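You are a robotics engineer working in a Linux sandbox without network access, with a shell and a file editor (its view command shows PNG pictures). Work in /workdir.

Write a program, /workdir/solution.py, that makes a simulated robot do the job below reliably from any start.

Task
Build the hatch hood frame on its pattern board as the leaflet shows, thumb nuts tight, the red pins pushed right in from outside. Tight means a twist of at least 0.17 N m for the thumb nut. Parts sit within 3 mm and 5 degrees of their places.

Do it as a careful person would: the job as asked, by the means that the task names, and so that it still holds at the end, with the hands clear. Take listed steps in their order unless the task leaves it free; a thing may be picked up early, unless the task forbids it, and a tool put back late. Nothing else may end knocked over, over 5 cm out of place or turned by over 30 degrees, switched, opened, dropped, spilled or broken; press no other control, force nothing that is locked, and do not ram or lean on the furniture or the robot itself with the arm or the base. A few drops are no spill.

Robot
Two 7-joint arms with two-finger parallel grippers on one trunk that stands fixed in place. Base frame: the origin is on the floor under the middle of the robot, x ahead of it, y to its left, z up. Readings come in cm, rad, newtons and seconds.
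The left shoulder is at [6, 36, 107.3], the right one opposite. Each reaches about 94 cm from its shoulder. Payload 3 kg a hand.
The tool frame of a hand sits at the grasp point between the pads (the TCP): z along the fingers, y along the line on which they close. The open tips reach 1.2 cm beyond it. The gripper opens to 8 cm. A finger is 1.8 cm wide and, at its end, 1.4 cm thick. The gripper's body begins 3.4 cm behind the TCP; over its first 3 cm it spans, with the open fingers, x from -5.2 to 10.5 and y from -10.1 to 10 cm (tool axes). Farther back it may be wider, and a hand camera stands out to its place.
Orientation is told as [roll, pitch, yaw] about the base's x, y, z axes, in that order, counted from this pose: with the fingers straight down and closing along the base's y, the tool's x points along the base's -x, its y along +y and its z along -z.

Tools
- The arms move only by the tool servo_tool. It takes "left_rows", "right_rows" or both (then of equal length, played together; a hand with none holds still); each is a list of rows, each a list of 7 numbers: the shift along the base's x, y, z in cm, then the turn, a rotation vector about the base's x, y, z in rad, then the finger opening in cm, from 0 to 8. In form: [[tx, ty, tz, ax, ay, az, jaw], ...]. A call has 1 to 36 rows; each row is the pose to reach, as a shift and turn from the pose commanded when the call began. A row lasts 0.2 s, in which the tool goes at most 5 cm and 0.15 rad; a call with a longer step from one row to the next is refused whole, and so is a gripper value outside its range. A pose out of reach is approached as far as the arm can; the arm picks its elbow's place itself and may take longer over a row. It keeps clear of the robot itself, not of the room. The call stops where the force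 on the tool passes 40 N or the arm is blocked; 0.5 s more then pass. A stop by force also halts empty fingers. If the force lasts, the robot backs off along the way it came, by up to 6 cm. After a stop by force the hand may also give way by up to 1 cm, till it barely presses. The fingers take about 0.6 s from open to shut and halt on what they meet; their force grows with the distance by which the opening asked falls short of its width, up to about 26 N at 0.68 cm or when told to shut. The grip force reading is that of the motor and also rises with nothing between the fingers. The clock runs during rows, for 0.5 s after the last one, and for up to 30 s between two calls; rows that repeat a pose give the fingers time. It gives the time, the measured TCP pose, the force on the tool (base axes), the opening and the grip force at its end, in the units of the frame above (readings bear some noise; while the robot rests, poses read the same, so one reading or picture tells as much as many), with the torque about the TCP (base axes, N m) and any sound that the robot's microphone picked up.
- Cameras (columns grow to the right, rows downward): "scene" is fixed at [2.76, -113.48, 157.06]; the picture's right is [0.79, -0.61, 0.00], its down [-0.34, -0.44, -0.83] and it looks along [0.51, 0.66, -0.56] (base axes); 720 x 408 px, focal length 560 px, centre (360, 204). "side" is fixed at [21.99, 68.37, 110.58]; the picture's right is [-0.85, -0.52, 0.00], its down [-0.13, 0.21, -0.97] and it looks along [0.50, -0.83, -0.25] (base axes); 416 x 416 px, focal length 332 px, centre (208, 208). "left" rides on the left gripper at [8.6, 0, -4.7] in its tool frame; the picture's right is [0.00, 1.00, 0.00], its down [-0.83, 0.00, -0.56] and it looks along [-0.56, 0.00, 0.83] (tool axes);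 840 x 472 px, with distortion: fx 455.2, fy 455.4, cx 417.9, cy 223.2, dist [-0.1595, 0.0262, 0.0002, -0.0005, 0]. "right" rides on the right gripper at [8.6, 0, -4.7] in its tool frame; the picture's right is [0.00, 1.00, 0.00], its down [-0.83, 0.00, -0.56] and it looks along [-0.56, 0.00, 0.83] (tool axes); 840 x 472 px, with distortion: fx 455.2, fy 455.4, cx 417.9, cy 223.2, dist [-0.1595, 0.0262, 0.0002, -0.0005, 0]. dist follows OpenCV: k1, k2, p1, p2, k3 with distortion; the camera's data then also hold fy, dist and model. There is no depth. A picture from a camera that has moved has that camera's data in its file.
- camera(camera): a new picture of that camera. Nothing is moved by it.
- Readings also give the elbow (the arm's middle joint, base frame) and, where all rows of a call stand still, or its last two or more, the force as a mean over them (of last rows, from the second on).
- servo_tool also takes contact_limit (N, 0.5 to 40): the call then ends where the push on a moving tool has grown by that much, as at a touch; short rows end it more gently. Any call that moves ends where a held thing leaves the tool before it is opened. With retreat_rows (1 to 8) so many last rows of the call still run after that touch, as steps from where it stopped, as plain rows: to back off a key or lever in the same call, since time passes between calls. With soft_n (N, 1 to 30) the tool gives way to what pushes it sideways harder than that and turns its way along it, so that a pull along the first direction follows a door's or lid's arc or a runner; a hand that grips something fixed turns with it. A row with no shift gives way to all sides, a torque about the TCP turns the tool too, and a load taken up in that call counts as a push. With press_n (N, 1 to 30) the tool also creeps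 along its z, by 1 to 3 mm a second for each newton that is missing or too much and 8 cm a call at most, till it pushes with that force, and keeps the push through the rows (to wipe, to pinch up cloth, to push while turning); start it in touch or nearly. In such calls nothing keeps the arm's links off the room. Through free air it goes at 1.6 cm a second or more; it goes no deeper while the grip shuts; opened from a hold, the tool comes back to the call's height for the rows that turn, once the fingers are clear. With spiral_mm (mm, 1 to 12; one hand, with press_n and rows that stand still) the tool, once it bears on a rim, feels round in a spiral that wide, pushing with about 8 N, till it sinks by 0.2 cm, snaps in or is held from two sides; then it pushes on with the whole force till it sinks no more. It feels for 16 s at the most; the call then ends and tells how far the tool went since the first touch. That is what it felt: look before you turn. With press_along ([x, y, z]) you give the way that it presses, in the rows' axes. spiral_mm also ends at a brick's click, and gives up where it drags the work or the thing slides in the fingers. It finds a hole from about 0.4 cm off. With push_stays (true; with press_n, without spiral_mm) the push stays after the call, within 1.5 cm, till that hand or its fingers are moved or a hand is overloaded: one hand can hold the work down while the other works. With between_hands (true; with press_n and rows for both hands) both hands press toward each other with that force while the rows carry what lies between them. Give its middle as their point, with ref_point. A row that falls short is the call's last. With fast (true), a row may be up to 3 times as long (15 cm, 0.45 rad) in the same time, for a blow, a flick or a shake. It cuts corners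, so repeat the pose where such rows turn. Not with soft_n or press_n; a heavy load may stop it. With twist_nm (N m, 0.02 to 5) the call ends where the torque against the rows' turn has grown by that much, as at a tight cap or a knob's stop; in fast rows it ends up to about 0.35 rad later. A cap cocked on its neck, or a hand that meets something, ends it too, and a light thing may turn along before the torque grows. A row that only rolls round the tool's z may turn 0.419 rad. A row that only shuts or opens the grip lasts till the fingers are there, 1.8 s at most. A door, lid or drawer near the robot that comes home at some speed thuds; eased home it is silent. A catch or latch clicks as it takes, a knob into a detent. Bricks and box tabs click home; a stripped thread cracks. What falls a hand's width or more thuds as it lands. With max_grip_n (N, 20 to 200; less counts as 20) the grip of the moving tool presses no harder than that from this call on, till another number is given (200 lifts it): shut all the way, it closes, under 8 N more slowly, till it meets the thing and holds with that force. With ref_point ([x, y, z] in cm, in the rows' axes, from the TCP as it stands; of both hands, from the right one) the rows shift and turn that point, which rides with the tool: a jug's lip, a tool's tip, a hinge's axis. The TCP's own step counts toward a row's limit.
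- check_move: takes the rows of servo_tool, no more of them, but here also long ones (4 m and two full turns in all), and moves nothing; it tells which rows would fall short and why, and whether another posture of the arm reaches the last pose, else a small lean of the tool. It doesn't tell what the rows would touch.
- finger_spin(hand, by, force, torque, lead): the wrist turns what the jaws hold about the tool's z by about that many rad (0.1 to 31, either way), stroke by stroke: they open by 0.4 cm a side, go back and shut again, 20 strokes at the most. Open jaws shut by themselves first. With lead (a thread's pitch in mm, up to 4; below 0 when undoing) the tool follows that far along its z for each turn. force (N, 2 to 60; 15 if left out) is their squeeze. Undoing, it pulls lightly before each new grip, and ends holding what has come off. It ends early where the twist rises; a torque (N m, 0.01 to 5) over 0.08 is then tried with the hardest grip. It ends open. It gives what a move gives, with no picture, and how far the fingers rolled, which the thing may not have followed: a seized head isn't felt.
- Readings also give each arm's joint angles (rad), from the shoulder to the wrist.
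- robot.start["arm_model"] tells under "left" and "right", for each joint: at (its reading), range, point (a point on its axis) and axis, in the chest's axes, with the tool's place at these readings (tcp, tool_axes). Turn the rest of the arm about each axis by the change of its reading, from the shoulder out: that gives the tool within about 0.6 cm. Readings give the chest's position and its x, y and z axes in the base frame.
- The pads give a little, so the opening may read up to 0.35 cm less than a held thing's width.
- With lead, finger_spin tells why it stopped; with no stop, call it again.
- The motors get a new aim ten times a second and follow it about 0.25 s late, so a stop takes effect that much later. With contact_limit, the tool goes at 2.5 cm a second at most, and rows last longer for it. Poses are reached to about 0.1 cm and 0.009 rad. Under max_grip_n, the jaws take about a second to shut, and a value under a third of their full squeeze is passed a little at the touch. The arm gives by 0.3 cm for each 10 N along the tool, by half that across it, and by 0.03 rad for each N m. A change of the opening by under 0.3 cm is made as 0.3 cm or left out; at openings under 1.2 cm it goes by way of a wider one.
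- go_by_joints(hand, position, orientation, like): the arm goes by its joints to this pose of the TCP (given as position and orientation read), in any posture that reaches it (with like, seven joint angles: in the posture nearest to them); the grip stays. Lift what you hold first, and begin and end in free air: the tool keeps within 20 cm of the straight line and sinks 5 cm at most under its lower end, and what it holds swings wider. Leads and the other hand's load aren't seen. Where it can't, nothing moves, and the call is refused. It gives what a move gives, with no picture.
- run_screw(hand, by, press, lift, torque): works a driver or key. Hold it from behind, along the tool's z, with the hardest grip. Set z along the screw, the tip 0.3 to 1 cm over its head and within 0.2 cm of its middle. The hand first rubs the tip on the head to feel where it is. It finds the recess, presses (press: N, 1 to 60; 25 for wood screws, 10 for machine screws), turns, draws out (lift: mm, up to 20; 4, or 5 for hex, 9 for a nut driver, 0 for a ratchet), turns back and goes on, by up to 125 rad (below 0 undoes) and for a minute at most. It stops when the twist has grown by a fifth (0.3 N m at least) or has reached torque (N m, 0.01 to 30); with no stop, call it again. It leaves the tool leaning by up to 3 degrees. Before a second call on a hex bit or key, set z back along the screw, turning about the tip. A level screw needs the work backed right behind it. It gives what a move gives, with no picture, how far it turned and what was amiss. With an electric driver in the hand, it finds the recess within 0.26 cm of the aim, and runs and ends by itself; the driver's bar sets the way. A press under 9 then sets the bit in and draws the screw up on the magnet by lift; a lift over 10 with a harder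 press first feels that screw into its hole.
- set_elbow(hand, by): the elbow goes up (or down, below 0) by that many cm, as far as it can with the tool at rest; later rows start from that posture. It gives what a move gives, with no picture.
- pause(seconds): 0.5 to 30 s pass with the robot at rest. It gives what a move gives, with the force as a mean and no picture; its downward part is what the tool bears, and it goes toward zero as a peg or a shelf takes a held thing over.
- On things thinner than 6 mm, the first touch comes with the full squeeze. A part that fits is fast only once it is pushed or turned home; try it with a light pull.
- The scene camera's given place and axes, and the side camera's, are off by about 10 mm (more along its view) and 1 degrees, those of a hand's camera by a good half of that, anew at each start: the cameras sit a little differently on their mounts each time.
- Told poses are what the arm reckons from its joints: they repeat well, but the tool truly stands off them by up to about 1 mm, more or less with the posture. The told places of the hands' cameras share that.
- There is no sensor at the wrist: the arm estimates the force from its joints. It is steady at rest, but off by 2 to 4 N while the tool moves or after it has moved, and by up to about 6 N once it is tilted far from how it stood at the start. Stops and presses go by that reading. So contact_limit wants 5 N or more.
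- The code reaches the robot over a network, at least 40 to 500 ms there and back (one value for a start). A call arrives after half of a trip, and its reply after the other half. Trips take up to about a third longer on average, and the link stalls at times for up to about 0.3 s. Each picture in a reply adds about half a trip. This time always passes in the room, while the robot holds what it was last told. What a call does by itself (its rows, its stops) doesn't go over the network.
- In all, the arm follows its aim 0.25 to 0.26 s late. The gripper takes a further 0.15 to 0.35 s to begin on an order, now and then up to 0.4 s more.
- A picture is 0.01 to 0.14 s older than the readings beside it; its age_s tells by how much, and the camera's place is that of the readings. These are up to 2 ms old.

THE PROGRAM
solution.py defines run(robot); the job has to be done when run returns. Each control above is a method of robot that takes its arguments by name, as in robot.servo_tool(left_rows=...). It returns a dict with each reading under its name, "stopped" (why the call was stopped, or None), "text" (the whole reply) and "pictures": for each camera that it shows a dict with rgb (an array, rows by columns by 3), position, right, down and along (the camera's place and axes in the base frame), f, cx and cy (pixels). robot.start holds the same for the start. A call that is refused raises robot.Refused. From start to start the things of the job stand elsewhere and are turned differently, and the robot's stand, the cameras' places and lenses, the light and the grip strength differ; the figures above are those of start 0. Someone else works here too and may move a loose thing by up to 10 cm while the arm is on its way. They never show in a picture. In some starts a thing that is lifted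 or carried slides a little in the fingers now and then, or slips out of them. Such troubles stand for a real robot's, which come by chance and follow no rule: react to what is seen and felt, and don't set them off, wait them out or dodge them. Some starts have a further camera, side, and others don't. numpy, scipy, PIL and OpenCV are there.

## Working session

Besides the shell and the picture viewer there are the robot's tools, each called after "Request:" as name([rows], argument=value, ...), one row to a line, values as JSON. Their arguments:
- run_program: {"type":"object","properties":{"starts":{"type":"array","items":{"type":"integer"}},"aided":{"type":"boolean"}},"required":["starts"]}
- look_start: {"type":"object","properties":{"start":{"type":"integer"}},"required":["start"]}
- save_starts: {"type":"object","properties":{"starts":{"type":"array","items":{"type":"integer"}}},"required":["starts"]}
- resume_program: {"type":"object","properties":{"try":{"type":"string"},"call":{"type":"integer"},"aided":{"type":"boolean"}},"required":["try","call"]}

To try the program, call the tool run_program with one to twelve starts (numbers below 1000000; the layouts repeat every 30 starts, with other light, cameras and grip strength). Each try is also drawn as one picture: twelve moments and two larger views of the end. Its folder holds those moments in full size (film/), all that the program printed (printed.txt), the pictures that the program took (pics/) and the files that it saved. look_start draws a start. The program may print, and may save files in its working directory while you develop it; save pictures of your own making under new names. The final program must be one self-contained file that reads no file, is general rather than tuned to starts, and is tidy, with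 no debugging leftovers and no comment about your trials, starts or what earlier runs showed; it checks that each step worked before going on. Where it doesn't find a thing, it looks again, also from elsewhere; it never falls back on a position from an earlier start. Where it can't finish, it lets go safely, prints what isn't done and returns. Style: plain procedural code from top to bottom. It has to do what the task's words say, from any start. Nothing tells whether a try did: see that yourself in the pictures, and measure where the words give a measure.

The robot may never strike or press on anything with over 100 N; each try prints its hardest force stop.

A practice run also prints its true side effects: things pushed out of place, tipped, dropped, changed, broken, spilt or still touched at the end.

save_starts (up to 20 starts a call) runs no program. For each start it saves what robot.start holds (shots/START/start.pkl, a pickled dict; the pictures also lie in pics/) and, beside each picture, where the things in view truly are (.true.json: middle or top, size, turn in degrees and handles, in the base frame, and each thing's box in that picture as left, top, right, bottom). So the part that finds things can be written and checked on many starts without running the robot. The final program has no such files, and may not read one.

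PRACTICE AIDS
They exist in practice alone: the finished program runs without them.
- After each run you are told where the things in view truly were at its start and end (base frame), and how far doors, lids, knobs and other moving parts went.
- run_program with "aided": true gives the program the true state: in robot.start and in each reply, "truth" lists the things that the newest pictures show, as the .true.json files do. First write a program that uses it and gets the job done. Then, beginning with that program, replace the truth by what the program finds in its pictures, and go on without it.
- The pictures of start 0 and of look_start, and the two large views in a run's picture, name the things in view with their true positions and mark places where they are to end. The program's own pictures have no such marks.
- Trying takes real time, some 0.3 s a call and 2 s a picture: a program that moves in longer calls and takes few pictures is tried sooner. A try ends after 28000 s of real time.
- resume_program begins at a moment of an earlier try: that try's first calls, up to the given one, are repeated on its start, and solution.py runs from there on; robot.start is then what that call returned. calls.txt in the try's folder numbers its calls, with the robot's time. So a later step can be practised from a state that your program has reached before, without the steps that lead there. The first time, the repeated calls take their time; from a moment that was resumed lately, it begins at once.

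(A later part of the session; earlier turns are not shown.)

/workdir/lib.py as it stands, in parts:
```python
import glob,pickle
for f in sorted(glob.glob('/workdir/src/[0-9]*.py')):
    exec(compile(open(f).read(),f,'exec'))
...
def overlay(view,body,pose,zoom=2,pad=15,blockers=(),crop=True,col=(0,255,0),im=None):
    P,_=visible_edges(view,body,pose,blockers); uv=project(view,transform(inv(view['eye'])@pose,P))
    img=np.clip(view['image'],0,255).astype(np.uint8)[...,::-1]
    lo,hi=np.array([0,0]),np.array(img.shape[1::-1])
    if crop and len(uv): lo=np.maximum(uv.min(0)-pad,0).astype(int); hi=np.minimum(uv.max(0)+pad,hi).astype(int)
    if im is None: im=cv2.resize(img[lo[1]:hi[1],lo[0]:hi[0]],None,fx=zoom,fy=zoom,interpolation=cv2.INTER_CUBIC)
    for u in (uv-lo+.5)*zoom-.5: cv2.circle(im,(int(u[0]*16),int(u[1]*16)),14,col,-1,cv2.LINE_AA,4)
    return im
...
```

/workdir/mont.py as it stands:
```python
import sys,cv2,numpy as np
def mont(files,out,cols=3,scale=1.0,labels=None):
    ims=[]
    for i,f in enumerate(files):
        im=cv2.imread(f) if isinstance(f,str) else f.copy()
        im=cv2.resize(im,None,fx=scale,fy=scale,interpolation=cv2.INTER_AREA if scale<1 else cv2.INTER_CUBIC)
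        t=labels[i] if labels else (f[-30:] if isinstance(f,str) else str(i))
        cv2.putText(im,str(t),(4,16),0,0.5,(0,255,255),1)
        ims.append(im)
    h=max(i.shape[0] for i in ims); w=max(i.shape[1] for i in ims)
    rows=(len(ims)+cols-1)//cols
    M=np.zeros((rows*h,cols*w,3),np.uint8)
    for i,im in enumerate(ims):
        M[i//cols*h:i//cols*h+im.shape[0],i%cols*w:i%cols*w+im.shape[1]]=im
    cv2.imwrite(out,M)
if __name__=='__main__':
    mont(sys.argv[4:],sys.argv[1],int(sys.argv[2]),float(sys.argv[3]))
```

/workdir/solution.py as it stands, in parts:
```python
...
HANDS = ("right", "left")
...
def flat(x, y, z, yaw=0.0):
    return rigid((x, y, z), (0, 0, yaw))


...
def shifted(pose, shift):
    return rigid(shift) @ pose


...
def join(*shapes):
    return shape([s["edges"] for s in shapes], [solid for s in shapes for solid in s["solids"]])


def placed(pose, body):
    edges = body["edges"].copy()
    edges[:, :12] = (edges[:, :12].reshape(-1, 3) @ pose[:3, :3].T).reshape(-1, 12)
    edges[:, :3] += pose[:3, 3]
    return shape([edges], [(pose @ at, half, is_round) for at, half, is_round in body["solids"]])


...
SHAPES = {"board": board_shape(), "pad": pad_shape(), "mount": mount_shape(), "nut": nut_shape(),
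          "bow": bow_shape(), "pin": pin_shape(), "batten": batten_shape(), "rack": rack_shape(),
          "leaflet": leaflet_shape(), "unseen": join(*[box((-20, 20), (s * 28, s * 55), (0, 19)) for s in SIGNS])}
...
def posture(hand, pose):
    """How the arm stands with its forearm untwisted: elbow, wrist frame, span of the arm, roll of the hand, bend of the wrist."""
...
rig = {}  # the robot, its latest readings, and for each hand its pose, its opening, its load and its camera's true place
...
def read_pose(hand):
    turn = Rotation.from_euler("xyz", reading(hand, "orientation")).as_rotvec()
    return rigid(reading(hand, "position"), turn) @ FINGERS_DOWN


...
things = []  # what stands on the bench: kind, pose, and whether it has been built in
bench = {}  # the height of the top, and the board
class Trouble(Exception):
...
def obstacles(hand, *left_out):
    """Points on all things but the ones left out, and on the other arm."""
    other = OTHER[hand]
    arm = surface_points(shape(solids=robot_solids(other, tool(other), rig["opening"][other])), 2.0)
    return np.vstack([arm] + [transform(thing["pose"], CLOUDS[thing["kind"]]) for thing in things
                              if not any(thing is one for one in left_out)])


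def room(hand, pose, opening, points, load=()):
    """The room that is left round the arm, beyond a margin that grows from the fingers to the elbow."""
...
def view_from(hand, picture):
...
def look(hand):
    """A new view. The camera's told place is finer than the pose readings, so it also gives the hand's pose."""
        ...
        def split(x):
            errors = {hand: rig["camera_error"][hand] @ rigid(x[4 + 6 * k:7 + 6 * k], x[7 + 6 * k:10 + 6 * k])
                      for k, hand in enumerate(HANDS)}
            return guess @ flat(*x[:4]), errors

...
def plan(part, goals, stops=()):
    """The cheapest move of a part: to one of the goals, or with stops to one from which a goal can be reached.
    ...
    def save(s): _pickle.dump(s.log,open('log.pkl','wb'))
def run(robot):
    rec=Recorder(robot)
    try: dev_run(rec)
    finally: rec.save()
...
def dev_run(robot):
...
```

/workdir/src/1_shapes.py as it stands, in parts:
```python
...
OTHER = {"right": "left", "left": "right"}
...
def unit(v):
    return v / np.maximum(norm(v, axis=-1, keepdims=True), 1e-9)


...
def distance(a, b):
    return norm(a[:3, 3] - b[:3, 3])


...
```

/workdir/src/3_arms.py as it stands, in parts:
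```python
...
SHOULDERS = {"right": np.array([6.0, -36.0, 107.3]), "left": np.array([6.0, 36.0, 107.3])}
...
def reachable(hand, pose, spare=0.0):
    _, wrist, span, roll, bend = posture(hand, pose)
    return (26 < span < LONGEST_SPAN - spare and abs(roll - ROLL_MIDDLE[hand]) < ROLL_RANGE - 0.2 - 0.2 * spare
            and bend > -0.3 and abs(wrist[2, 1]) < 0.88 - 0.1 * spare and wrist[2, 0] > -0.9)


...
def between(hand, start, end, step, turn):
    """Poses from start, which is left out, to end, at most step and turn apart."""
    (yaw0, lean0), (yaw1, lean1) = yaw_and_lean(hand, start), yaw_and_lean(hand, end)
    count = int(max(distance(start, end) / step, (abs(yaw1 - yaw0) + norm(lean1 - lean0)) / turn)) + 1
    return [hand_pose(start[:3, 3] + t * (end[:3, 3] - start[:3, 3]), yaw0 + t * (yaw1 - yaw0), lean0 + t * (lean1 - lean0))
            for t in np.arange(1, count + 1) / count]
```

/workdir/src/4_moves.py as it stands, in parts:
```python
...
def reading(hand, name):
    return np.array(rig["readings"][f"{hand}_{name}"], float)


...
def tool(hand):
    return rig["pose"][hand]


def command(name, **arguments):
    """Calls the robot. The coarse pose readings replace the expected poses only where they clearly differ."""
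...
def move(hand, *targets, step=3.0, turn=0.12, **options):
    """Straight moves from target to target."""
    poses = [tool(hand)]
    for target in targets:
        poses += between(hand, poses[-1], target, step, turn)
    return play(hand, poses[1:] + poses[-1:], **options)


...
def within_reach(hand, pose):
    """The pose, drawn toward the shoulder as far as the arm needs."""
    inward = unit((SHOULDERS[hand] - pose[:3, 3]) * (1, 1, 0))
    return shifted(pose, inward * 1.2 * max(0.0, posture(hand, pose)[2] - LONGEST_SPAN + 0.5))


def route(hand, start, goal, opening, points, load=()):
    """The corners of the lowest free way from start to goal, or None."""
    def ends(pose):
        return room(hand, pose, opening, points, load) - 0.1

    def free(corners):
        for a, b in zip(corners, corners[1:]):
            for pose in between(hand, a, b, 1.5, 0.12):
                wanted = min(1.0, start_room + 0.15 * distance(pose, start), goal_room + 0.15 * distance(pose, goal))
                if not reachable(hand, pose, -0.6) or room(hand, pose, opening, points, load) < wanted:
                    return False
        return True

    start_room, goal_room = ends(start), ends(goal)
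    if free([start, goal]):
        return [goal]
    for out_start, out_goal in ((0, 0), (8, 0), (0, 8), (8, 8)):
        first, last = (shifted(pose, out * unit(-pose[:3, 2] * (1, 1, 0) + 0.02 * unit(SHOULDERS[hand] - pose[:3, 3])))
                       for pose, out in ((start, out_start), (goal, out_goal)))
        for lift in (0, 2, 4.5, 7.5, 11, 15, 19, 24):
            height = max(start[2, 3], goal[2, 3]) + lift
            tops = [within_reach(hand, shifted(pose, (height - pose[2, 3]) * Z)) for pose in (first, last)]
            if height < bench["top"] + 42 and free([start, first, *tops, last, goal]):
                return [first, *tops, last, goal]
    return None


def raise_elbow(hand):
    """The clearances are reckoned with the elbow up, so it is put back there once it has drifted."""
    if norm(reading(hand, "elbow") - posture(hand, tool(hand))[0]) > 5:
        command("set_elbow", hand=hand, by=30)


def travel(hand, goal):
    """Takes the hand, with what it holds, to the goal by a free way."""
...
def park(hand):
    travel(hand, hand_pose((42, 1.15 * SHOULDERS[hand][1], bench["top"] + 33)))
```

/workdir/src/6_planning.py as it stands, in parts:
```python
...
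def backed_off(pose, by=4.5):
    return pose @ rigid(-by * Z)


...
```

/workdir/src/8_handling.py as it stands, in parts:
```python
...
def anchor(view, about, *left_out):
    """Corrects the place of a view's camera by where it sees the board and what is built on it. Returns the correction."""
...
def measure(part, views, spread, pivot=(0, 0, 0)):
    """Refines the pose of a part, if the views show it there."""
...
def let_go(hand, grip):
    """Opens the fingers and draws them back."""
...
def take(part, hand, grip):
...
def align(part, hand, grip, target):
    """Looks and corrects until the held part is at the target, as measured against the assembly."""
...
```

View /workdir/tmp/m.png

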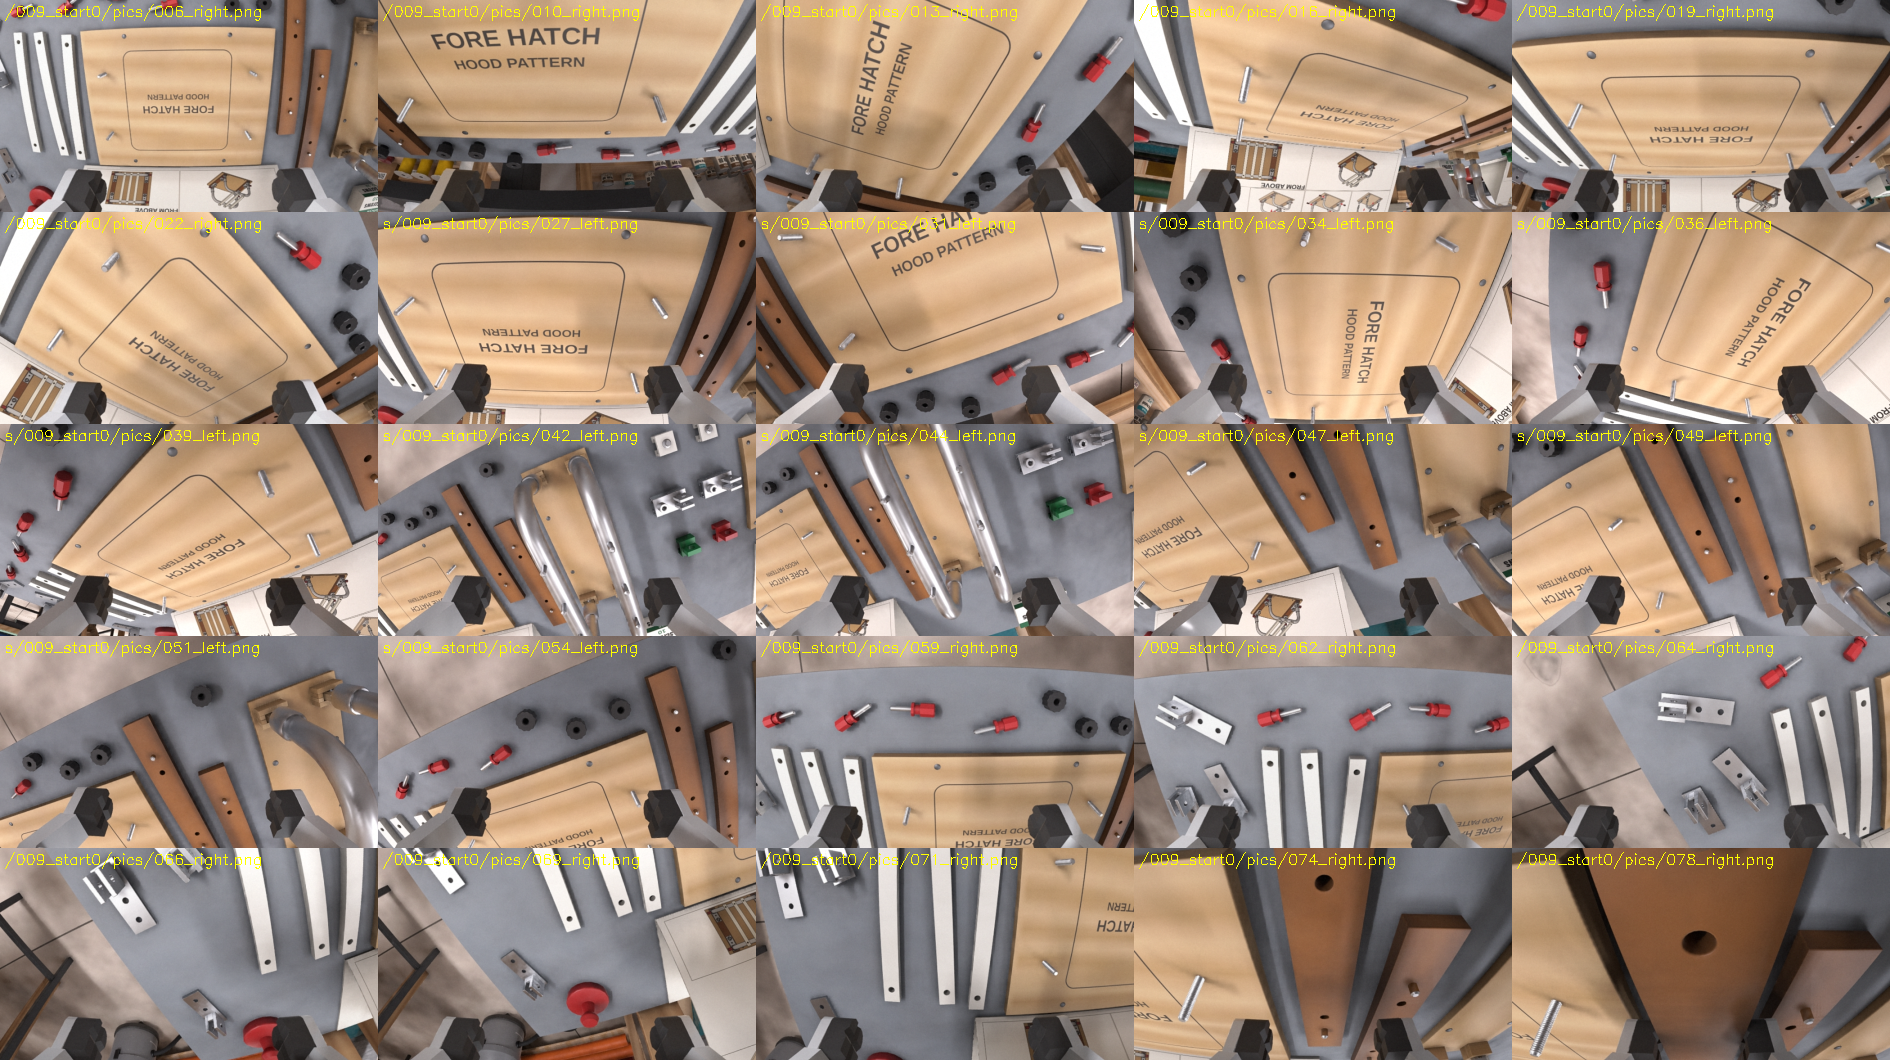

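```bash
cd /workdir && cat > devkit.py <<'E'

# ======== development harness ========
import pickle as _pickle, time as _time, base64 as _b64, copy as _copy
np.set_printoptions(suppress=True,linewidth=200,precision=3)
def p6(T): return np.r_[T[:3,3],Rotation.from_matrix(T[:3,:3]).as_euler('xyz')]
_DEV={'pics':0,'fits':[],'base':0}
class Recorder:
    def __init__(s,robot): s._r=robot; s.start=robot.start; s.Refused=robot.Refused; s.log=[('start',{},s._slim(robot.start))]
    def _slim(s,r):
        r=dict(r); r['pictures']={k:{**v,'rgb':None} for k,v in r.get('pictures',{}).items()}; return r
    def __getattr__(s,name):
        f=getattr(s._r,name)
        def g(**kw):
            try: r=f(**kw)
            except s.Refused as e:
                s.log.append((name,kw,str(e))); raise
            if name=='camera': _DEV['pics']+=1
            s.log.append((name,kw,s._slim(r)))
            if r.get('stopped') or 'sound' in r.get('text','').lower() or 'hear' in r.get('text','').lower(): note('!!',name,r.get('stopped'),[l for l in r.get('text','').split('\n') if 'sound' in l.lower() or 'hear' in l.lower()])
            return r
        return g
    def save(s):
        _pickle.dump(s.log,open('log.pkl','wb')); _pickle.dump(_DEV['fits'],open('fits.pkl','wb'))
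def note(*a):
    with open('notes.txt','a') as f:
        print('%4d %6.0f p%d'%(_DEV['base']+len(rig['robot'].log)-1,rig['readings']['time_s'],_DEV['pics']),*[round(x,3) if isinstance(x,float) else x for x in a],file=f)
def save_state(name):
    keep={k:v for k,v in rig.items() if k not in('robot','view')}
    keep['readings']={k:v for k,v in keep['readings'].items() if k not in('pictures','truth','text')}
    _pickle.dump((keep,things,bench,_DEV['base']+len(rig['robot'].log)-1),open(name+'.pkl','wb')); note('STATE',name)
def load_state(robot):
    keep,th,be,n=_pickle.loads(_b64.b64decode(_STATE)); rig.update(keep,robot=robot,view={}); things[:]=th; bench.update(be); _DEV['base']=n
    for h in HANDS: look(h)
def show_truth(*names):
    for t in rig['readings'].get('truth') or []:
        if t['name'] in names: note('truth',t['name'],t['centre'],t.get('yaw'))
_make_view=make_view
def make_view(p):
    v=_make_view(p); v['pic']=_DEV['pics']; return v
_fit_pose=fit_pose
def fit_pose(body,views,guess,spread,blockers=(),pivot=(0,0,0)):
    r=_fit_pose(body,views,guess,spread,blockers,pivot)
    if len(views)<=3:
        kind=[k for k in SHAPES if SHAPES[k] is body]
        _DEV['fits'].append(dict(kind=kind[0] if kind else 'assembly',body=None if kind else {'edges':body['edges'].astype(np.float32),'solids':body['solids']},views=[{**v,'image':None,'gradients':None} for v in views],guess=guess,spread=spread,blockers=list(blockers),pivot=pivot,result=r,call=_DEV['base']+len(rig['robot'].log)-1))
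    return r
def dev_begin(robot):
    rig.update(robot=robot,readings=dict(robot.start),opening={h:8.0 for h in HANDS},held={h:None for h in HANDS},
               camera_error={h:np.eye(4) for h in HANDS},camera_offsets={h:[] for h in HANDS},view={})
    rig['pose']={h:read_pose(h) for h in HANDS}
    for h in HANDS:
        if h in robot.start.get('pictures',{}): view_from(h,robot.start['pictures'][h])
def run(robot):
    rec=Recorder(robot)
    try: dev_run(rec)
    except BaseException:
        save_state('crash'); raise
    finally: rec.save()
E
cat > build.py <<'E'
import sys,glob,base64,re,pickle
src=''.join(open(f).read() for f in sorted(glob.glob('/workdir/src/[0-9]*.py')))
args=sys.argv[1:]
if args:
    state=[a for a in args if a.endswith('.pkl')]
    src=src.replace('def run(robot):','def real_run(robot):')+open('/workdir/devkit.py').read()+''.join(open(f).read() for f in args if f.endswith('.py'))
    if state:
        src+='_STATE=%r\n'%base64.b64encode(open(state[0],'rb').read()); print('resume at call',pickle.load(open(state[0],'rb'))[3:])
else:
    src=re.sub(r'(?m)^ *(note|save_state|show_truth)\(.*\n','',src)
open('/workdir/solution.py','w').write(src)
compile(src,'solution.py','exec'); print(len(src.splitlines()),'lines')
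E
cat >> lib.py <<'E'
def note(*a): print(*[round(x,3) if isinstance(x,float) else x for x in a])
def save_state(*a): pass
def show_truth(*a): pass
def load_state(path):
    s=pickle.load(open(f'/workdir/runs/{path}.pkl','rb')); rig.update(s[0]); things[:]=s[1]; bench.update(s[2])
    blank={'image':np.zeros((472,840,3)),'focal':np.array([455.,455.]),'centre':np.array([418.,223.]),'dist':np.array([-0.16,0.026,0,0,0])}
    rig['view']={h:blank for h in HANDS}
def pic_files(run): return [f for f in sorted(glob.glob(f'/workdir/runs/{run}/pics/*.png'),key=lambda f:int(f.split('/')[-1].split('_')[0])) if not f.split('/')[-1].startswith('000_')]
def fill(run,v):
    from PIL import Image
    v['image']=cv2.GaussianBlur(np.array(Image.open(pic_files(run)[v['pic']-1]).convert('RGB')).astype(np.float32),(0,0),0.7)
    v['gradients']=[cv2.Scharr(v['image'],-1,dx,1-dx,scale=1/32) for dx in (1,0)]
    return v
def load_fits(run): return pickle.load(open(f'/workdir/runs/{run}/fits.pkl','rb'))
E
cat > show.py <<'E'
# show.py run pic... : pictures with all fits made on them
from lib import *
import sys
run=sys.argv[1]; F=load_fits(run); ims=[]; pics=list(map(int,sys.argv[2:])); z=1.0 if len(pics)>2 else 1.6
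for p in pics:
    im=cv2.resize(cv2.imread(pic_files(run)[p-1]),None,fx=z,fy=z,interpolation=cv2.INTER_CUBIC)
    for f in F:
        for v in f['views']:
            if v['pic']==p:
                body=f['body'] or SHAPES[f['kind']]
                overlay(fill(run,v),body,f['result'][0],z,blockers=f['blockers'],crop=False,col=(255,255,0) if f['body'] else (0,255,0),im=im)
    ims.append(im)
mont(ims,'/workdir/tmp/m.png',1 if len(pics)<3 else 2,1.0,pics)
E
cat > t11.py <<'E'
from lib import *
load_state('009_start0/s0')
B=bench['board']; goals=[{'pose':B@flat(0,-13,0,a),'way':3.5*Z} for a in (0,pi)]
part=[p for p in things if p['kind']=='pad'][1]
c,hand,g,goal=plan(part,goals)
start=shifted(part['pose']@g['pose'],2*Z); end=shifted(goal['pose'],goal['way'])@g['pose']
load=placed(inv(g['pose']),SHAPES['pad'])['solids']; pts=obstacles(hand,part)
for dz in range(0,14): print(dz,room(hand,shifted(start,dz*Z),0,pts,load),room(hand,shifted(start,dz*Z),0,pts),posture(hand,shifted(start,dz*Z))[2:],room(hand,shifted(end,dz*Z),0,pts,load))
E
export OMP_NUM_THREADS=1 OPENBLAS_NUM_THREADS=1; python t11.py
```

```text
0 0.7166658905197235 0.7166658905197235 (np.float64(64.0456066505428), np.float64(-0.597407087084275), np.float64(0.5930501657924873)) 0.4999999999999941
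1 0.4602464237321705 0.4602464237321705 (np.float64(63.88318100805803), np.float64(-0.5957965190427738), np.float64(0.6039945627425489)) 1.4999999999999938
2 0.4577971845379538 0.4577971845379538 (np.float64(63.73600824842867), np.float64(-0.5941935667066528), np.float64(0.6154640589812124)) 1.7
3 0.44654727381729986 0.44654727381729986 (np.float64(63.60419442744091), np.float64(-0.5925981843653602), np.float64(0.6274424186721637)) 1.7
4 0.6700095747930305 0.6700095747930305 (np.float64(63.48783538444953), np.float64(-0.5910103265849186), np.float64(0.6399145673067634)) 1.7
5 1.1944916739590683 1.1944916739590683 (np.float64(63.38701640329502), np.float64(-0.58942994820714), np.float64(0.6528664722487726)) 1.7
6 1.5089195547149732 1.5089195547149732 (np.float64(63.301811906583474), np.float64(-0.5878570043488102), np.float64(0.6662850501052201)) 1.7
7 1.7 1.7 (np.float64(63.23228518583619), np.float64(-0.5862914504008497), np.float64(0.6801580967467244)) 1.7
8 1.7 1.7 (np.float64(63.178488169758154), np.float64(-0.5847332420274515), np.float64(0.6944742367348348)) 1.7
9 1.7 1.7 (np.float64(63.140461232584336), np.float64(-0.5831823351651947), np.float64(0.709222889645907)) 1.7
10 1.7 1.7 (np.float64(63.11823304414267), np.float64(-0.5816386860221369), np.float64(0.7243942513676422)) 1.7
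11 1.7 1.7 (np.float64(63.11182046292762), np.float64(-0.5801022510768831), np.float64(0.7399792889281565)) 1.7
12 1.7 1.7 (np.float64(63.121228473113355), np.float64(-0.5785729870776365), np.float64(0.7559697478305005)) 1.7
13 1.7 1.7 (np.float64(63.146450166056106), np.float64(-0.5770508510412263), np.float64(0.772358171233451)) 1.7
```

```bash
cd /workdir && python - <<'E'
s=open('src/4_moves.py').read()
a=s.index('def route('); b=s.index('def raise_elbow')
s=s[:a]+'''def route(hand, start, goal, opening, points, load=()):
    """The corners of a short and roomy way from start to goal, or None."""
    ends = [(pose, room(hand, pose, opening, points, load)) for pose in (start, goal)]
    ways = [[start, goal]]
    for out_start, out_goal in ((0, 0), (8, 0), (0, 8), (8, 8)):
        first, last = (shifted(pose, out * unit(-pose[:3, 2] * (1, 1, 0) + 0.02 * unit(SHOULDERS[hand] - pose[:3, 3])))
                       for pose, out in ((start, out_start), (goal, out_goal)))
        for lift in (0, 1.5, 3, 5, 7.5, 11, 15, 19, 24):
            height = max(start[2, 3], goal[2, 3]) + lift
            if height < bench["top"] + 42:
                tops = [within_reach(hand, shifted(pose, (height - pose[2, 3]) * Z)) for pose in (first, last)]
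                ways.append([start, first, *tops, last, goal])
    lengths = [0.04 * sum(map(distance, way, way[1:])) for way in ways]
    least, best = np.inf, None
    for k in np.argsort(lengths):
        cost = lengths[k]
        for pose in (pose for a, b in zip(ways[k], ways[k][1:]) for pose in between(hand, a, b, 1.5, 0.12)):
            if cost >= least:
                break
            left = room(hand, pose, opening, points, load) if reachable(hand, pose, -0.6) else -np.inf
            needed = min(0.3, *(min(there, 0.2) - 0.2 + 0.03 * distance(pose, end) for end, there in ends))
            cost += np.inf if left < needed else max(0.0, 1.2 - left) ** 2
        if cost < least:
            least, best = cost, ways[k][1:]
    return best


'''+s[b:]
s=s.replace('''    for target in targets:
        poses += between(hand, poses[-1], target, step, turn)
''','''    for target in targets:
        if not np.allclose(poses[-1], target):
            poses += between(hand, poses[-1], target, step, turn)
''')
open('src/4_moves.py','w').write(s)
E
cat >> t11.py <<'E'
import time; t=time.time(); r=route(hand,start,end,0,pts,load); print(time.time()-t,[p6(x) for x in r])
E
export OMP_NUM_THREADS=1 OPENBLAS_NUM_THREADS=1; python t11.py | tail -1
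cat > exp/e5.py <<'E'
def choose(kind,goals):
    parts=[p for p in things if p['kind']==kind and not p['built']]
    res=[plan(p,goals) for p in parts]; k=int(np.argmin([r[0] for r in res])); c,hand,grip,goal=res[k]
    note('plan',c,hand,grip and p6(grip['pose']),grip and grip['use'],goal and p6(goal['pose']))
    return parts[k],hand,grip,goal
def do(kind,goals,name):
    part,hand,grip,goal=choose(kind,goals)
    park(OTHER[hand])
    take(part,hand,grip)
    move(hand,shifted(tool(hand),2*Z),step=1.0)
    hover=shifted(goal['pose'],goal['way'])
    travel(hand,hover@grip['pose'])
    align(part,hand,grip,hover); show_truth(name)
    start=tool(hand)
    s=move(hand,shifted(start,-goal['way']-0.2*Z),step=0.4,contact_limit=8)
    note('insert',s,tool(hand)[:3,3]-start[:3,3],reading(hand,'wrist_force'),rig['readings']['text'])
    look(hand); show_truth(name)
    if kind=='nut': return part,hand,grip
    let_go(hand,grip); v=look(hand); show_truth(name)
    anchor(v,goal['pose'][:3,3]); measure(part,[v],[.1,.1,.1,.01,.01,.03]); note('final',p6(inv(goal['pose'])@part['pose']))
    part['built']=True
def dev_run(robot):
    load_state(robot)
    B=bench['board']
    do('pad',[{'pose':B@flat(0,-13,0,a),'way':3.5*Z} for a in (0,pi)],'teak pad')
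    save_state('s1')
    do('mount',[{'pose':B@flat(-5.8,-13,1.2,pi),'way':2.3*Z}],'deck mount')
    do('mount',[{'pose':B@flat(5.8,-13,1.2,0),'way':2.3*Z}],'deck mount')
    save_state('s2')
    part,hand,grip=do('nut',[{'pose':B@flat(-5.8,-13,3.0,0),'way':0.4*Z}],'thumb nut')
    save_state('s3')
E
python - <<'E'
import pickle
for s,n in ((0,56),(11,53)):
    f=f'/workdir/runs/009_start{s}/s0.pkl'; x=pickle.load(open(f,'rb'))
    x[0]['readings']={k:v for k,v in x[0]['readings'].items() if k not in('pictures','truth','text')}
    pickle.dump((*x[:3],n),open(f,'wb'))
E
python build.py exp/e5.py runs/009_start0/s0.pkl
```

```text
2.4112823009490967 [array([61.194,  4.337, 77.843, -3.142,  0.2  , -3.11 ]), array([61.194,  4.337, 81.802, -3.142,  0.2  , -3.11 ]), array([ 75.73 , -29.075,  81.802,  -3.142,   0.2  ,   3.141]), array([ 75.73 , -29.075,  80.302,  -3.142,   0.2  ,   3.141]), array([ 75.73 , -29.075,  80.302,  -3.142,   0.2  ,   3.141])]
resume at call (56,)
1277 lines
```

Request:
resume_program(try="009_start0", call=56, aided=true)

```text
start 0: the program ran to its end; ended at 246 s after 66 calls; force stops 0; side effects: hood nut3 is still touched; picture: runs/010_start0/film.png
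truly, at the start (base frame, cm): teak pad middle [69.3, 5.0, 75.0], turned -88.0 degrees; teak pad middle [78.8, 11.1, 75.0], turned -88.0 degrees; deck mount middle [67.9, -53.5, 75.6], turned -71.0 degrees; quick pin middle [58.7, -18.3, 74.7], turned -167.0 degrees; deck mount middle [71.6, -59.9, 75.6], turned 94.0 degrees; quick pin middle [56.6, -27.7, 74.7], turned 175.0 degrees; deck mount middle [91.3, -58.2, 75.6], turned -77.0 degrees; quick pin middle [57.3, -34.6, 74.7], turned -150.0 degrees; deck mount middle [57.7, -55.2, 75.6], turned 150.0 degrees; quick pin middle [57.2, -44.8, 74.7], turned -167.0 degrees; hood bow middle [74.0, 27.1, 83.6], turned 0.0 degrees; hood bow middle [74.0, 19.9, 83.6], turned 0.0 degrees; roof batten middle [75.5, -36.5, 74.5], turned -93.0 degrees; roof batten middle [74.6, -41.3, 74.5], turned -88.0 degrees; roof batten middle [74.2, -47.2, 74.5], turned -93.0 degrees; thumb nut middle [56.2, 12.9, 75.0], turned -107.0 degrees
truly, at the end (base frame, cm): teak pad middle [75.9, -29.0, 76.2], turned -90.0 degrees; teak pad middle [78.8, 11.1, 75.0], turned -88.0 degrees; deck mount middle [84.4, -29.0, 78.0], turned -90.0 degrees; quick pin middle [58.7, -18.3, 74.7], turned -167.0 degrees; deck mount middle [71.6, -59.9, 75.6], turned 94.0 degrees; quick pin middle [56.6, -27.7, 74.7], turned 175.0 degrees; deck mount middle [91.3, -58.2, 75.6], turned -77.0 degrees; quick pin middle [57.3, -34.6, 74.7], turned -150.0 degrees; deck mount middle [67.4, -29.0, 78.0], turned 90.0 degrees; quick pin middle [57.2, -44.8, 74.7], turned -167.0 degrees; hood bow middle [74.0, 27.1, 83.6], turned 0.0 degrees; hood bow middle [74.0, 19.9, 83.6], turned 0.0 degrees; roof batten middle [75.5, -36.5, 74.5], turned -93.0 degrees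; roof batten middle [74.6, -41.3, 74.5], turned -88.0 degrees; roof batten middle [74.2, -47.2, 74.5], turned -93.0 degrees; thumb nut middle [56.2, 12.9, 75.0], turned -107.0 degrees
```

```bash
cd /workdir && grep -v "^left\|^right\|^chest\|^time_s" runs/010_start0/notes.txt | cut -c1-200; ls runs/010_start0/pics | tr '\n' ' '; cat runs/010_start0/calls.txt | tail -3
```

```text
  58    110 p2 plan 2.582 right [-0.119  0.     1.555  3.142  0.2    3.142] fit [ 75.849 -29.075  75.247   0.      0.     -0.001]
  61    117 p3 measure pad 0.744 192 [-0.04   0.115  0.122  0.     0.    -0.   ]
  62    121 p3 down None [ 0. -0.  0.  0.  0.  0.] [-0.7  0.8 -1.5]
  63    123 p3 shut 3.54 25.5 [-1.   1.2 -1.8]
  66    133 p4 measure pad 0.723 66 [-0.124 -0.038  0.004 -0.005  0.001 -0.004]
  66    133 p4 anchor 0.846 29 [ 0.012 -0.     0.018] [ 0. -0. -0.]
  66    133 p4 align [-0.109 -0.029 -0.047 -0.006  0.    -0.002]
  68    136 p5 measure pad 0.742 65 [-0.    -0.001  0.    -0.003  0.    -0.   ]
  68    136 p5 anchor 0.838 31 [ 0.014 -0.     0.021] [ 0. -0. -0.]
  68    136 p5 align [-0.044  0.017 -0.007 -0.001  0.001 -0.001]
  68    136 p5 truth teak pad [75.9, -29.1, 79.6] -90.0
  68    136 p5 truth teak pad [78.8, 11.1, 75.0] -88.0
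  69    139 p5 insert None [-0.036  0.039 -3.421] [-4.4  1.8  3.9] time_s: 139.0
  70    139 p6 truth teak pad [75.9, -29.1, 76.2] -90.0
  70    139 p6 truth teak pad [78.8, 11.1, 75.0] -88.0
  73    144 p7 truth teak pad [75.9, -29.1, 76.2] -90.0
  73    144 p7 truth teak pad [78.8, 11.1, 75.0] -88.0
  73    144 p7 anchor 0.744 291 [-0.025  0.149  0.123] [-0.004  0.001 -0.001]
  73    144 p7 measure pad 0.539 192 [ 0.025 -0.148 -0.093  0.001 -0.     0.003]
  73    144 p7 final [-0.02  -0.109  0.016 -0.002  0.     0.001]
  73    144 p7 STATE s1
  73    144 p7 plan 1.825 right [ 5.26   0.     2.184  3.142 -0.1    3.142] fit [ 70.049 -29.071  76.447   0.      0.      3.141]
  77    152 p8 measure mount 0.655 386 [-0.093 -0.013  0.052  0.     0.    -0.01 ]
  78    155 p8 down None [-0.  0.  0.  0.  0. -0.] [-0.1 -0.1 -1.2]
  79    157 p8 shut 1.91 25.8 [-0.1 -0.1 -1.3]
  84    175 p9 measure mount 0.593 320 [ 0.046 -0.035  0.087 -0.     0.004 -0.002]
  84    175 p9 anchor 0.728 194 [0.011 0.21  0.104] [-0.001 -0.004  0.003]
  84    175 p9 align [ 0.002  0.177 -0.025 -0.004  0.002 -0.003]
  86    177 p10 measure mount 0.602 320 [ 0.001  0.001 -0.003 -0.    -0.001 -0.   ]
  86    177 p10 anchor 0.74 200 [0.049 0.172 0.104] [-0.    -0.004  0.001]
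  86    177 p10 align [ 0.024 -0.015 -0.012  0.003 -0.005  0.   ]
  86    177 p10 truth deck mount [67.9, -53.5, 75.6] -71.0
  86    177 p10 truth deck mount [71.6, -59.9, 75.6] 94.0
  86    177 p10 truth deck mount [91.3, -58.2, 75.6] -77.0
  86    177 p10 truth deck mount [67.3, -29.0, 80.3] 90.0
  87    180 p10 insert None [-0.075  0.027 -2.256] [0.7 2.5 1.9] time_s: 180.0
  88    180 p11 truth deck mount [67.9, -53.5, 75.6] -71.0
  88    180 p11 truth deck mount [71.6, -59.9, 75.6] 94.0
  88    180 p11 truth deck mount [91.3, -58.2, 75.6] -77.0
  88    180 p11 truth deck mount [67.4, -29.0, 78.1] 90.0
  91    185 p12 truth deck mount [67.9, -53.5, 75.6] -71.0
  91    185 p12 truth deck mount [71.6, -59.9, 75.6] 94.0
  91    185 p12 truth deck mount [91.3, -58.2, 75.6] -77.0
  91    185 p12 truth deck mount [67.4, -29.0, 78.0] 90.0
  91    185 p12 anchor 0.657 291 [ 0.002  0.211 -0.047] [-0.001 -0.002 -0.001]
  91    185 p12 measure mount 0.607 388 [-0.104  0.242  0.042 -0.001 -0.001  0.002]
  91    185 p12 final [-0.096  0.031  0.165  0.    -0.001  0.003]
  91    185 p12 plan 2.254 right [5.081 0.    2.255 3.142 0.2   3.142] fit [ 81.649 -29.079  76.447   0.      0.     -0.001]
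  94    192 p13 measure mount 0.639 375 [-0.051  0.055  0.017  0.     0.    -0.005]
  95    196 p13 down None [-0.  0.  0.  0.  0.  0.] [-0.5 -1.1 -1.6]
  96    198 p13 shut 1.91 26.1 [-0.7 -1.1 -1.7]
  99    206 p14 measure mount 0.604 289 [-0.014 -0.021  0.038  0.004  0.008  0.001]
  99    206 p14 anchor 0.821 170 [-0.069  0.17   0.127] [-0.001  0.004 -0.002]
  99    206 p14 align [ 0.028 -0.215 -0.082  0.001  0.005  0.004]
 101    208 p15 measure mount 0.588 287 [ 0.003  0.001 -0.003  0.003 -0.     0.001]
 101    208 p15 anchor 0.806 172 [-0.053  0.161  0.116] [-0.002  0.004 -0.001]
 101    208 p15 align [-0.015  0.008  0.047  0.004  0.004 -0.004]
 103    210 p16 measure mount 0.602 289 [-0.    -0.002  0.001 -0.001  0.    -0.   ]
 103    210 p16 anchor 0.8 172 [-0.057  0.175  0.096] [-0.001  0.003 -0.002]
 103    210 p16 align [ 0.018 -0.047 -0.01  -0.002 -0.003  0.004]
 105    212 p17 measure mount 0.605 289 [ 0.003  0.    -0.004  0.001 -0.001 -0.   ]
 105    212 p17 anchor 0.803 171 [-0.079  0.185  0.1  ] [-0.001  0.004 -0.001]
 105    212 p17 align [-0.019  0.027 -0.029 -0.001 -0.003 -0.004]
 105    212 p17 truth deck mount [84.3, -29.0, 80.3] -90.0
 105    212 p17 truth deck mount [71.6, -59.9, 75.6] 94.0
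 105    212 p17 truth deck mount [91.3, -58.2, 75.6] -77.0
 105    212 p17 truth deck mount [67.4, -29.0, 78.0] 90.0
 106    215 p17 insert None [ 0.012 -0.013 -2.234] [-1.6 -0.1  2.4] time_s: 215.2
 107    215 p18 truth deck mount [84.4, -29.0, 78.1] -90.0
 107    215 p18 truth deck mount [71.6, -59.9, 75.6] 94.0
 107    215 p18 truth deck mount [91.3, -58.2, 75.6] -77.0
 107    215 p18 truth deck mount [67.4, -29.0, 78.1] 90.0
 110    220 p19 truth deck mount [84.4, -29.0, 78.0] -90.0
 110    220 p19 truth deck mount [71.6, -59.9, 75.6] 94.0
 110    220 p19 truth deck mount [91.3, -58.2, 75.6] -77.0
 110    220 p19 truth deck mount [67.4, -29.0, 78.0] 90.0
 110    220 p19 anchor 0.659 285 [0.    0.205 0.018] [-0.001 -0.001  0.   ]
 110    220 p19 measure mount 0.611 388 [-0.008 -0.203  0.007 -0.002  0.003 -0.005]
 110    220 p19 final [-0.052 -0.003  0.129 -0.002  0.001 -0.01 ]
 110    220 p19 STATE s2
 110    220 p19 plan 1.529 right [ 0.     0.     1.9   -3.142  0.    -2.749] fit [ 70.049 -29.071  78.247   0.      0.     -0.001]
 113    230 p20 measure nut 0.532 93 [-0.045  0.039  0.021  0.     0.     0.   ]
 114    233 p20 down None [ 0.  0.  0. -0.  0. -0.] [-0.6  0.3 -0.8]
 115    235 p20 shut 2.23 26.3 [-0.6  0.  -0.3]
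 118    242 p21 measure nut 0.478 65 [ 0.155  0.006 -0.007 -0.005  0.001 -0.   ]
 118    242 p21 anchor 0.488 611 [-0.078  0.107  0.029] [ 0.005 -0.005 -0.005]
 118    242 p21 align [ 0.266 -0.144 -0.087 -0.014  0.005  0.004]
 120    244 p22 measure nut 0.495 62 [ 0.016  0.004 -0.01  -0.003  0.002  0.   ]
 120    244 p22 anchor 0.49 632 [-0.079  0.085  0.051] [ 0.005 -0.007 -0.005]
 120    244 p22 align [-0.01   0.031 -0.036 -0.003  0.005  0.005]
 120    244 p22 truth thumb nut [56.2, 12.9, 75.0] -107.0
 121    246 p22 insert None [ 0.   0.  -0.6] [1.7 1.7 0.7] time_s: 245.9
 122    246 p23 truth thumb nut [56.2, 12.9, 75.0] -107.0
 122    246 p23 STATE s3
072_right.json 072_right.png 073_right.json 073_right.png 074_left.json 074_left.png 079_right.json 079_right.png 086_right.json 086_right.png 088_right.json 088_right.png 090_right.json 090_right.png 094_right.json 094_right.png 099_right.json 099_right.png 107_right.json 107_right.png 109_right.json 109_right.png 112_right.json 112_right.png 115_right.json 115_right.png 119_right.json 119_right.png 125_right.json 125_right.png 127_right.json 127_right.png 129_right.json 129_right.png 131_right.json 131_right.png 133_right.json 133_right.png 137_right.json 137_right.png 141_right.json 141_right.png 146_right.json 146_right.png 149_right.json 149_right.png 151_right.json 151_right.png 120 244.3 s camera
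121 245.9 s servo_tool
122 246.2 s camera
```

```bash
cd /workdir && python - <<'E'
s=open('lib.py').read()
s=s.replace('''def pic_files(run): return [f''','''def pic_files(run):
    n=sum(c[0]=='camera' for c in pickle.load(open(f'/workdir/runs/{run}/log.pkl','rb')))
    return all_pics(run)[-n:]
def all_pics(run): return [f''')
open('lib.py','w').write(s)
E
export OMP_NUM_THREADS=1 OPENBLAS_NUM_THREADS=1; python show.py 010_start0 5 7 10 12 17 19 22 23
```

```text
(no output)
```

View /workdir/tmp/m.png

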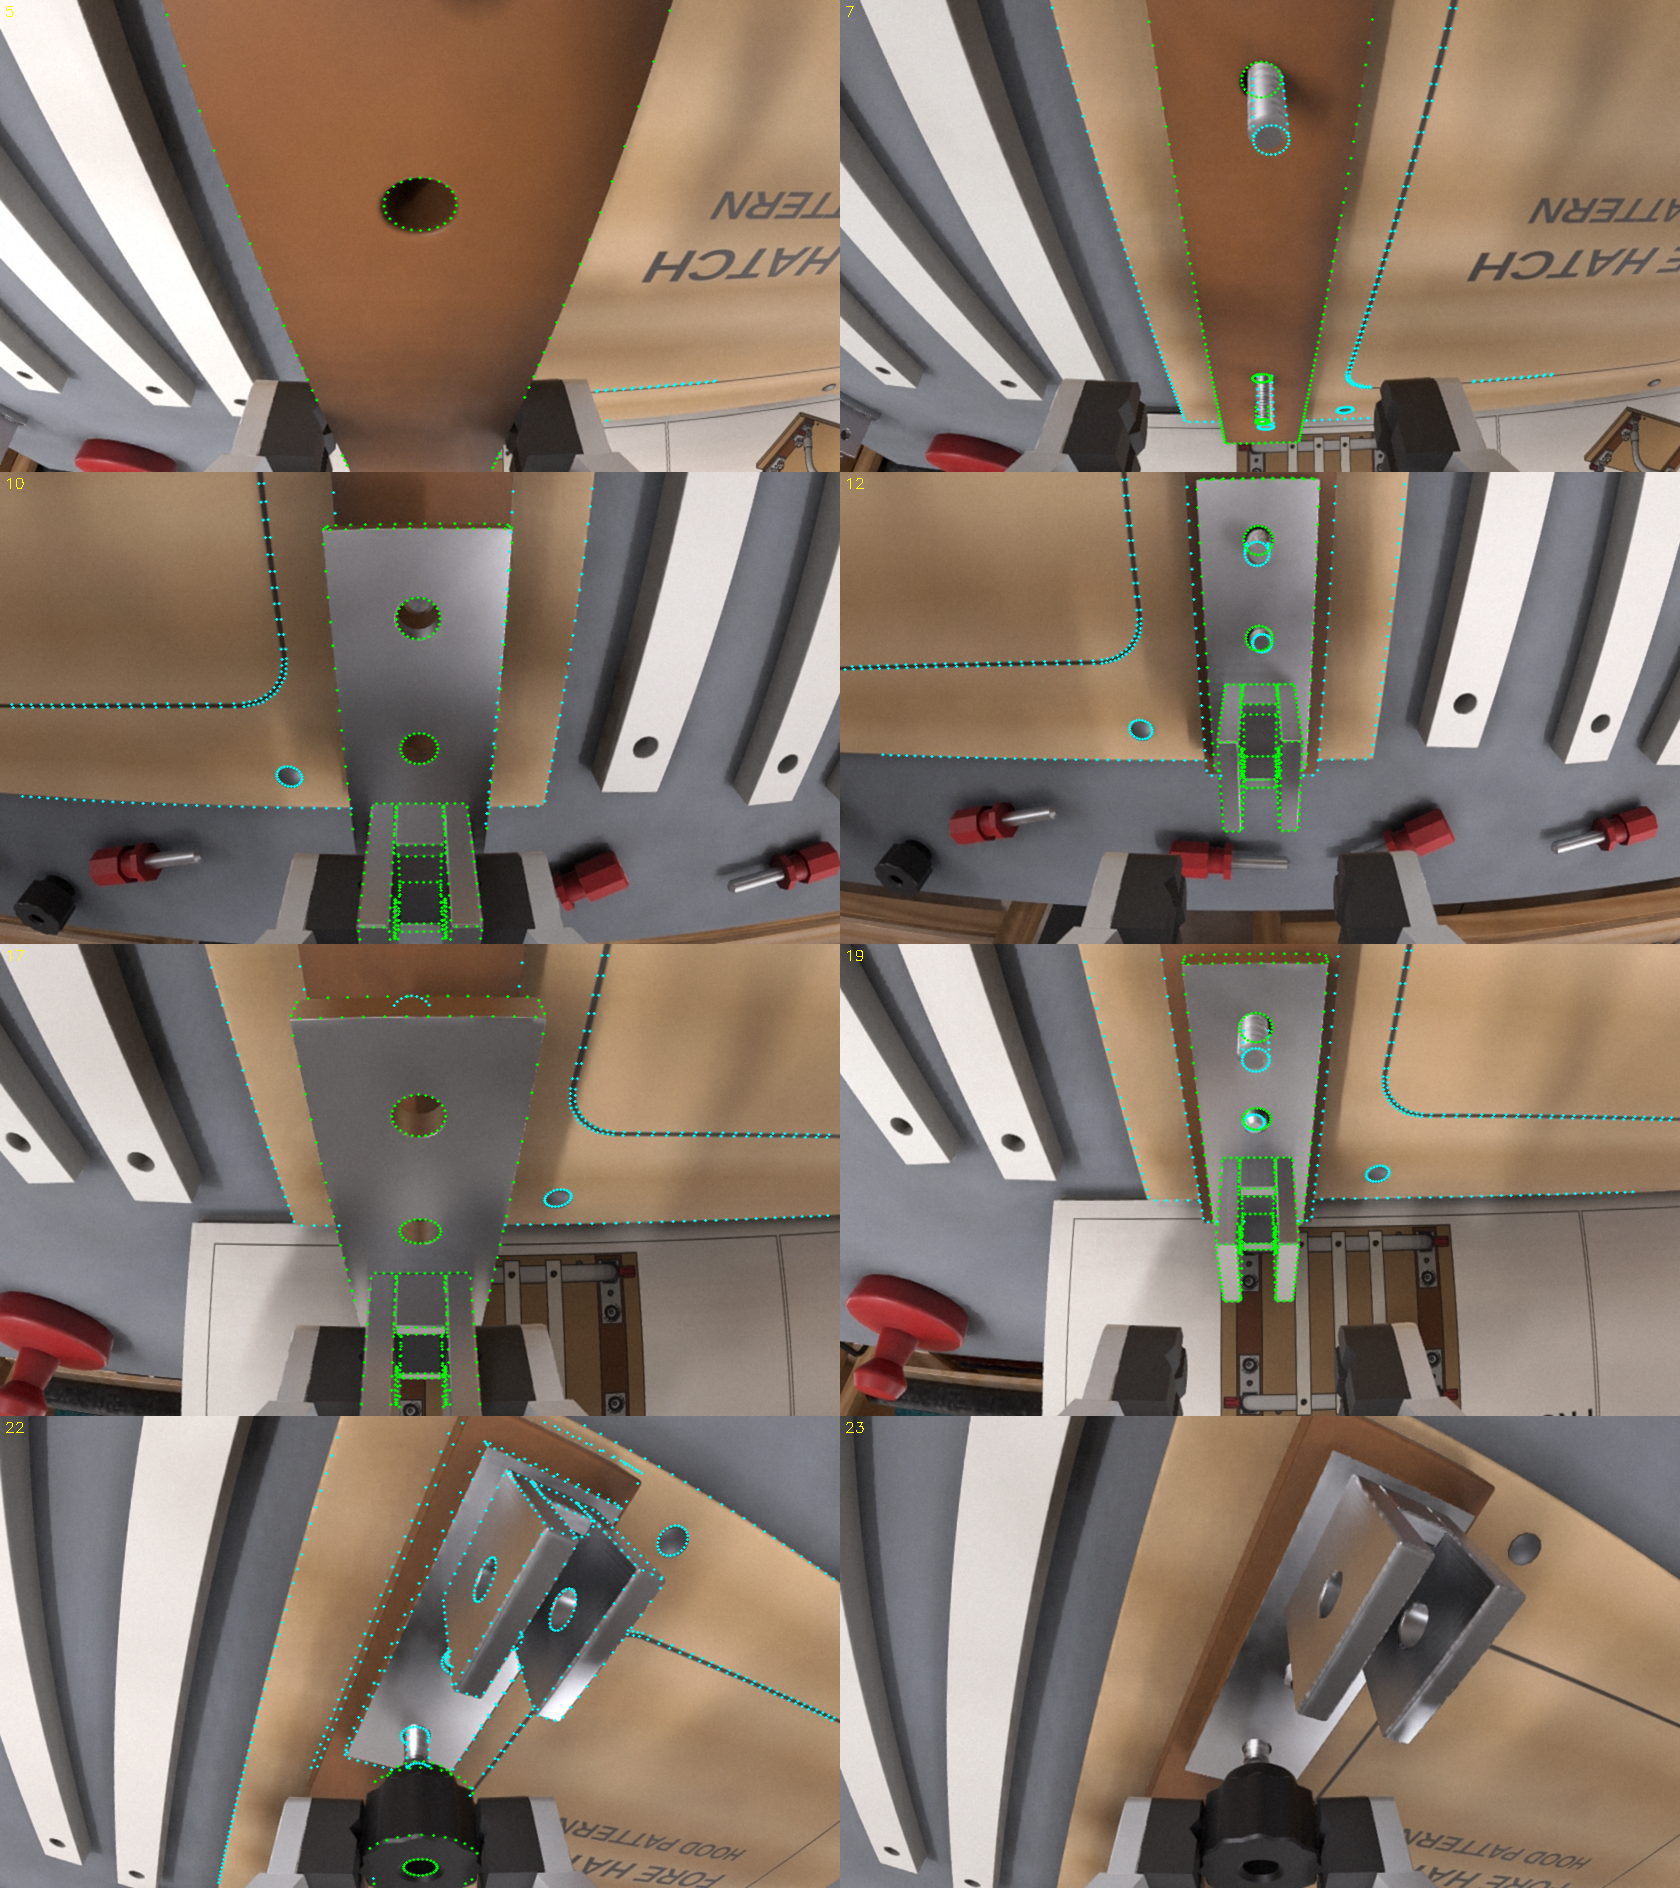

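```bash
cd /workdir && cat > exp/e6.py <<'E'
def brief(r): return ' | '.join(l for l in r['text'].split('\n') if not l.startswith(('left','chest','right_elbow')))
def dev_run(robot):
    load_state(robot); hand='right'
    start=tool(hand)
    s=move(hand,shifted(start,-1.5*Z),step=0.2,contact_limit=6)
    note('press',s,tool(hand)[:3,3]-start[:3,3],reading(hand,'wrist_force'))
    look(hand)
    for by in (3,6.28,31,31,31,31):
        r=command('finger_spin',hand=hand,by=by,lead=0.8,force=15,torque=0.25)
        note('spin',by,brief(r)); look(hand); show_truth('thumb nut')
        if 'twist' in r['text'] : break
    move(hand,backed_off(tool(hand))); look(hand); show_truth('deck mount')
E
python build.py exp/e6.py runs/010_start0/s3.pkl
```

```text
resume at call (122,)
1258 lines
```

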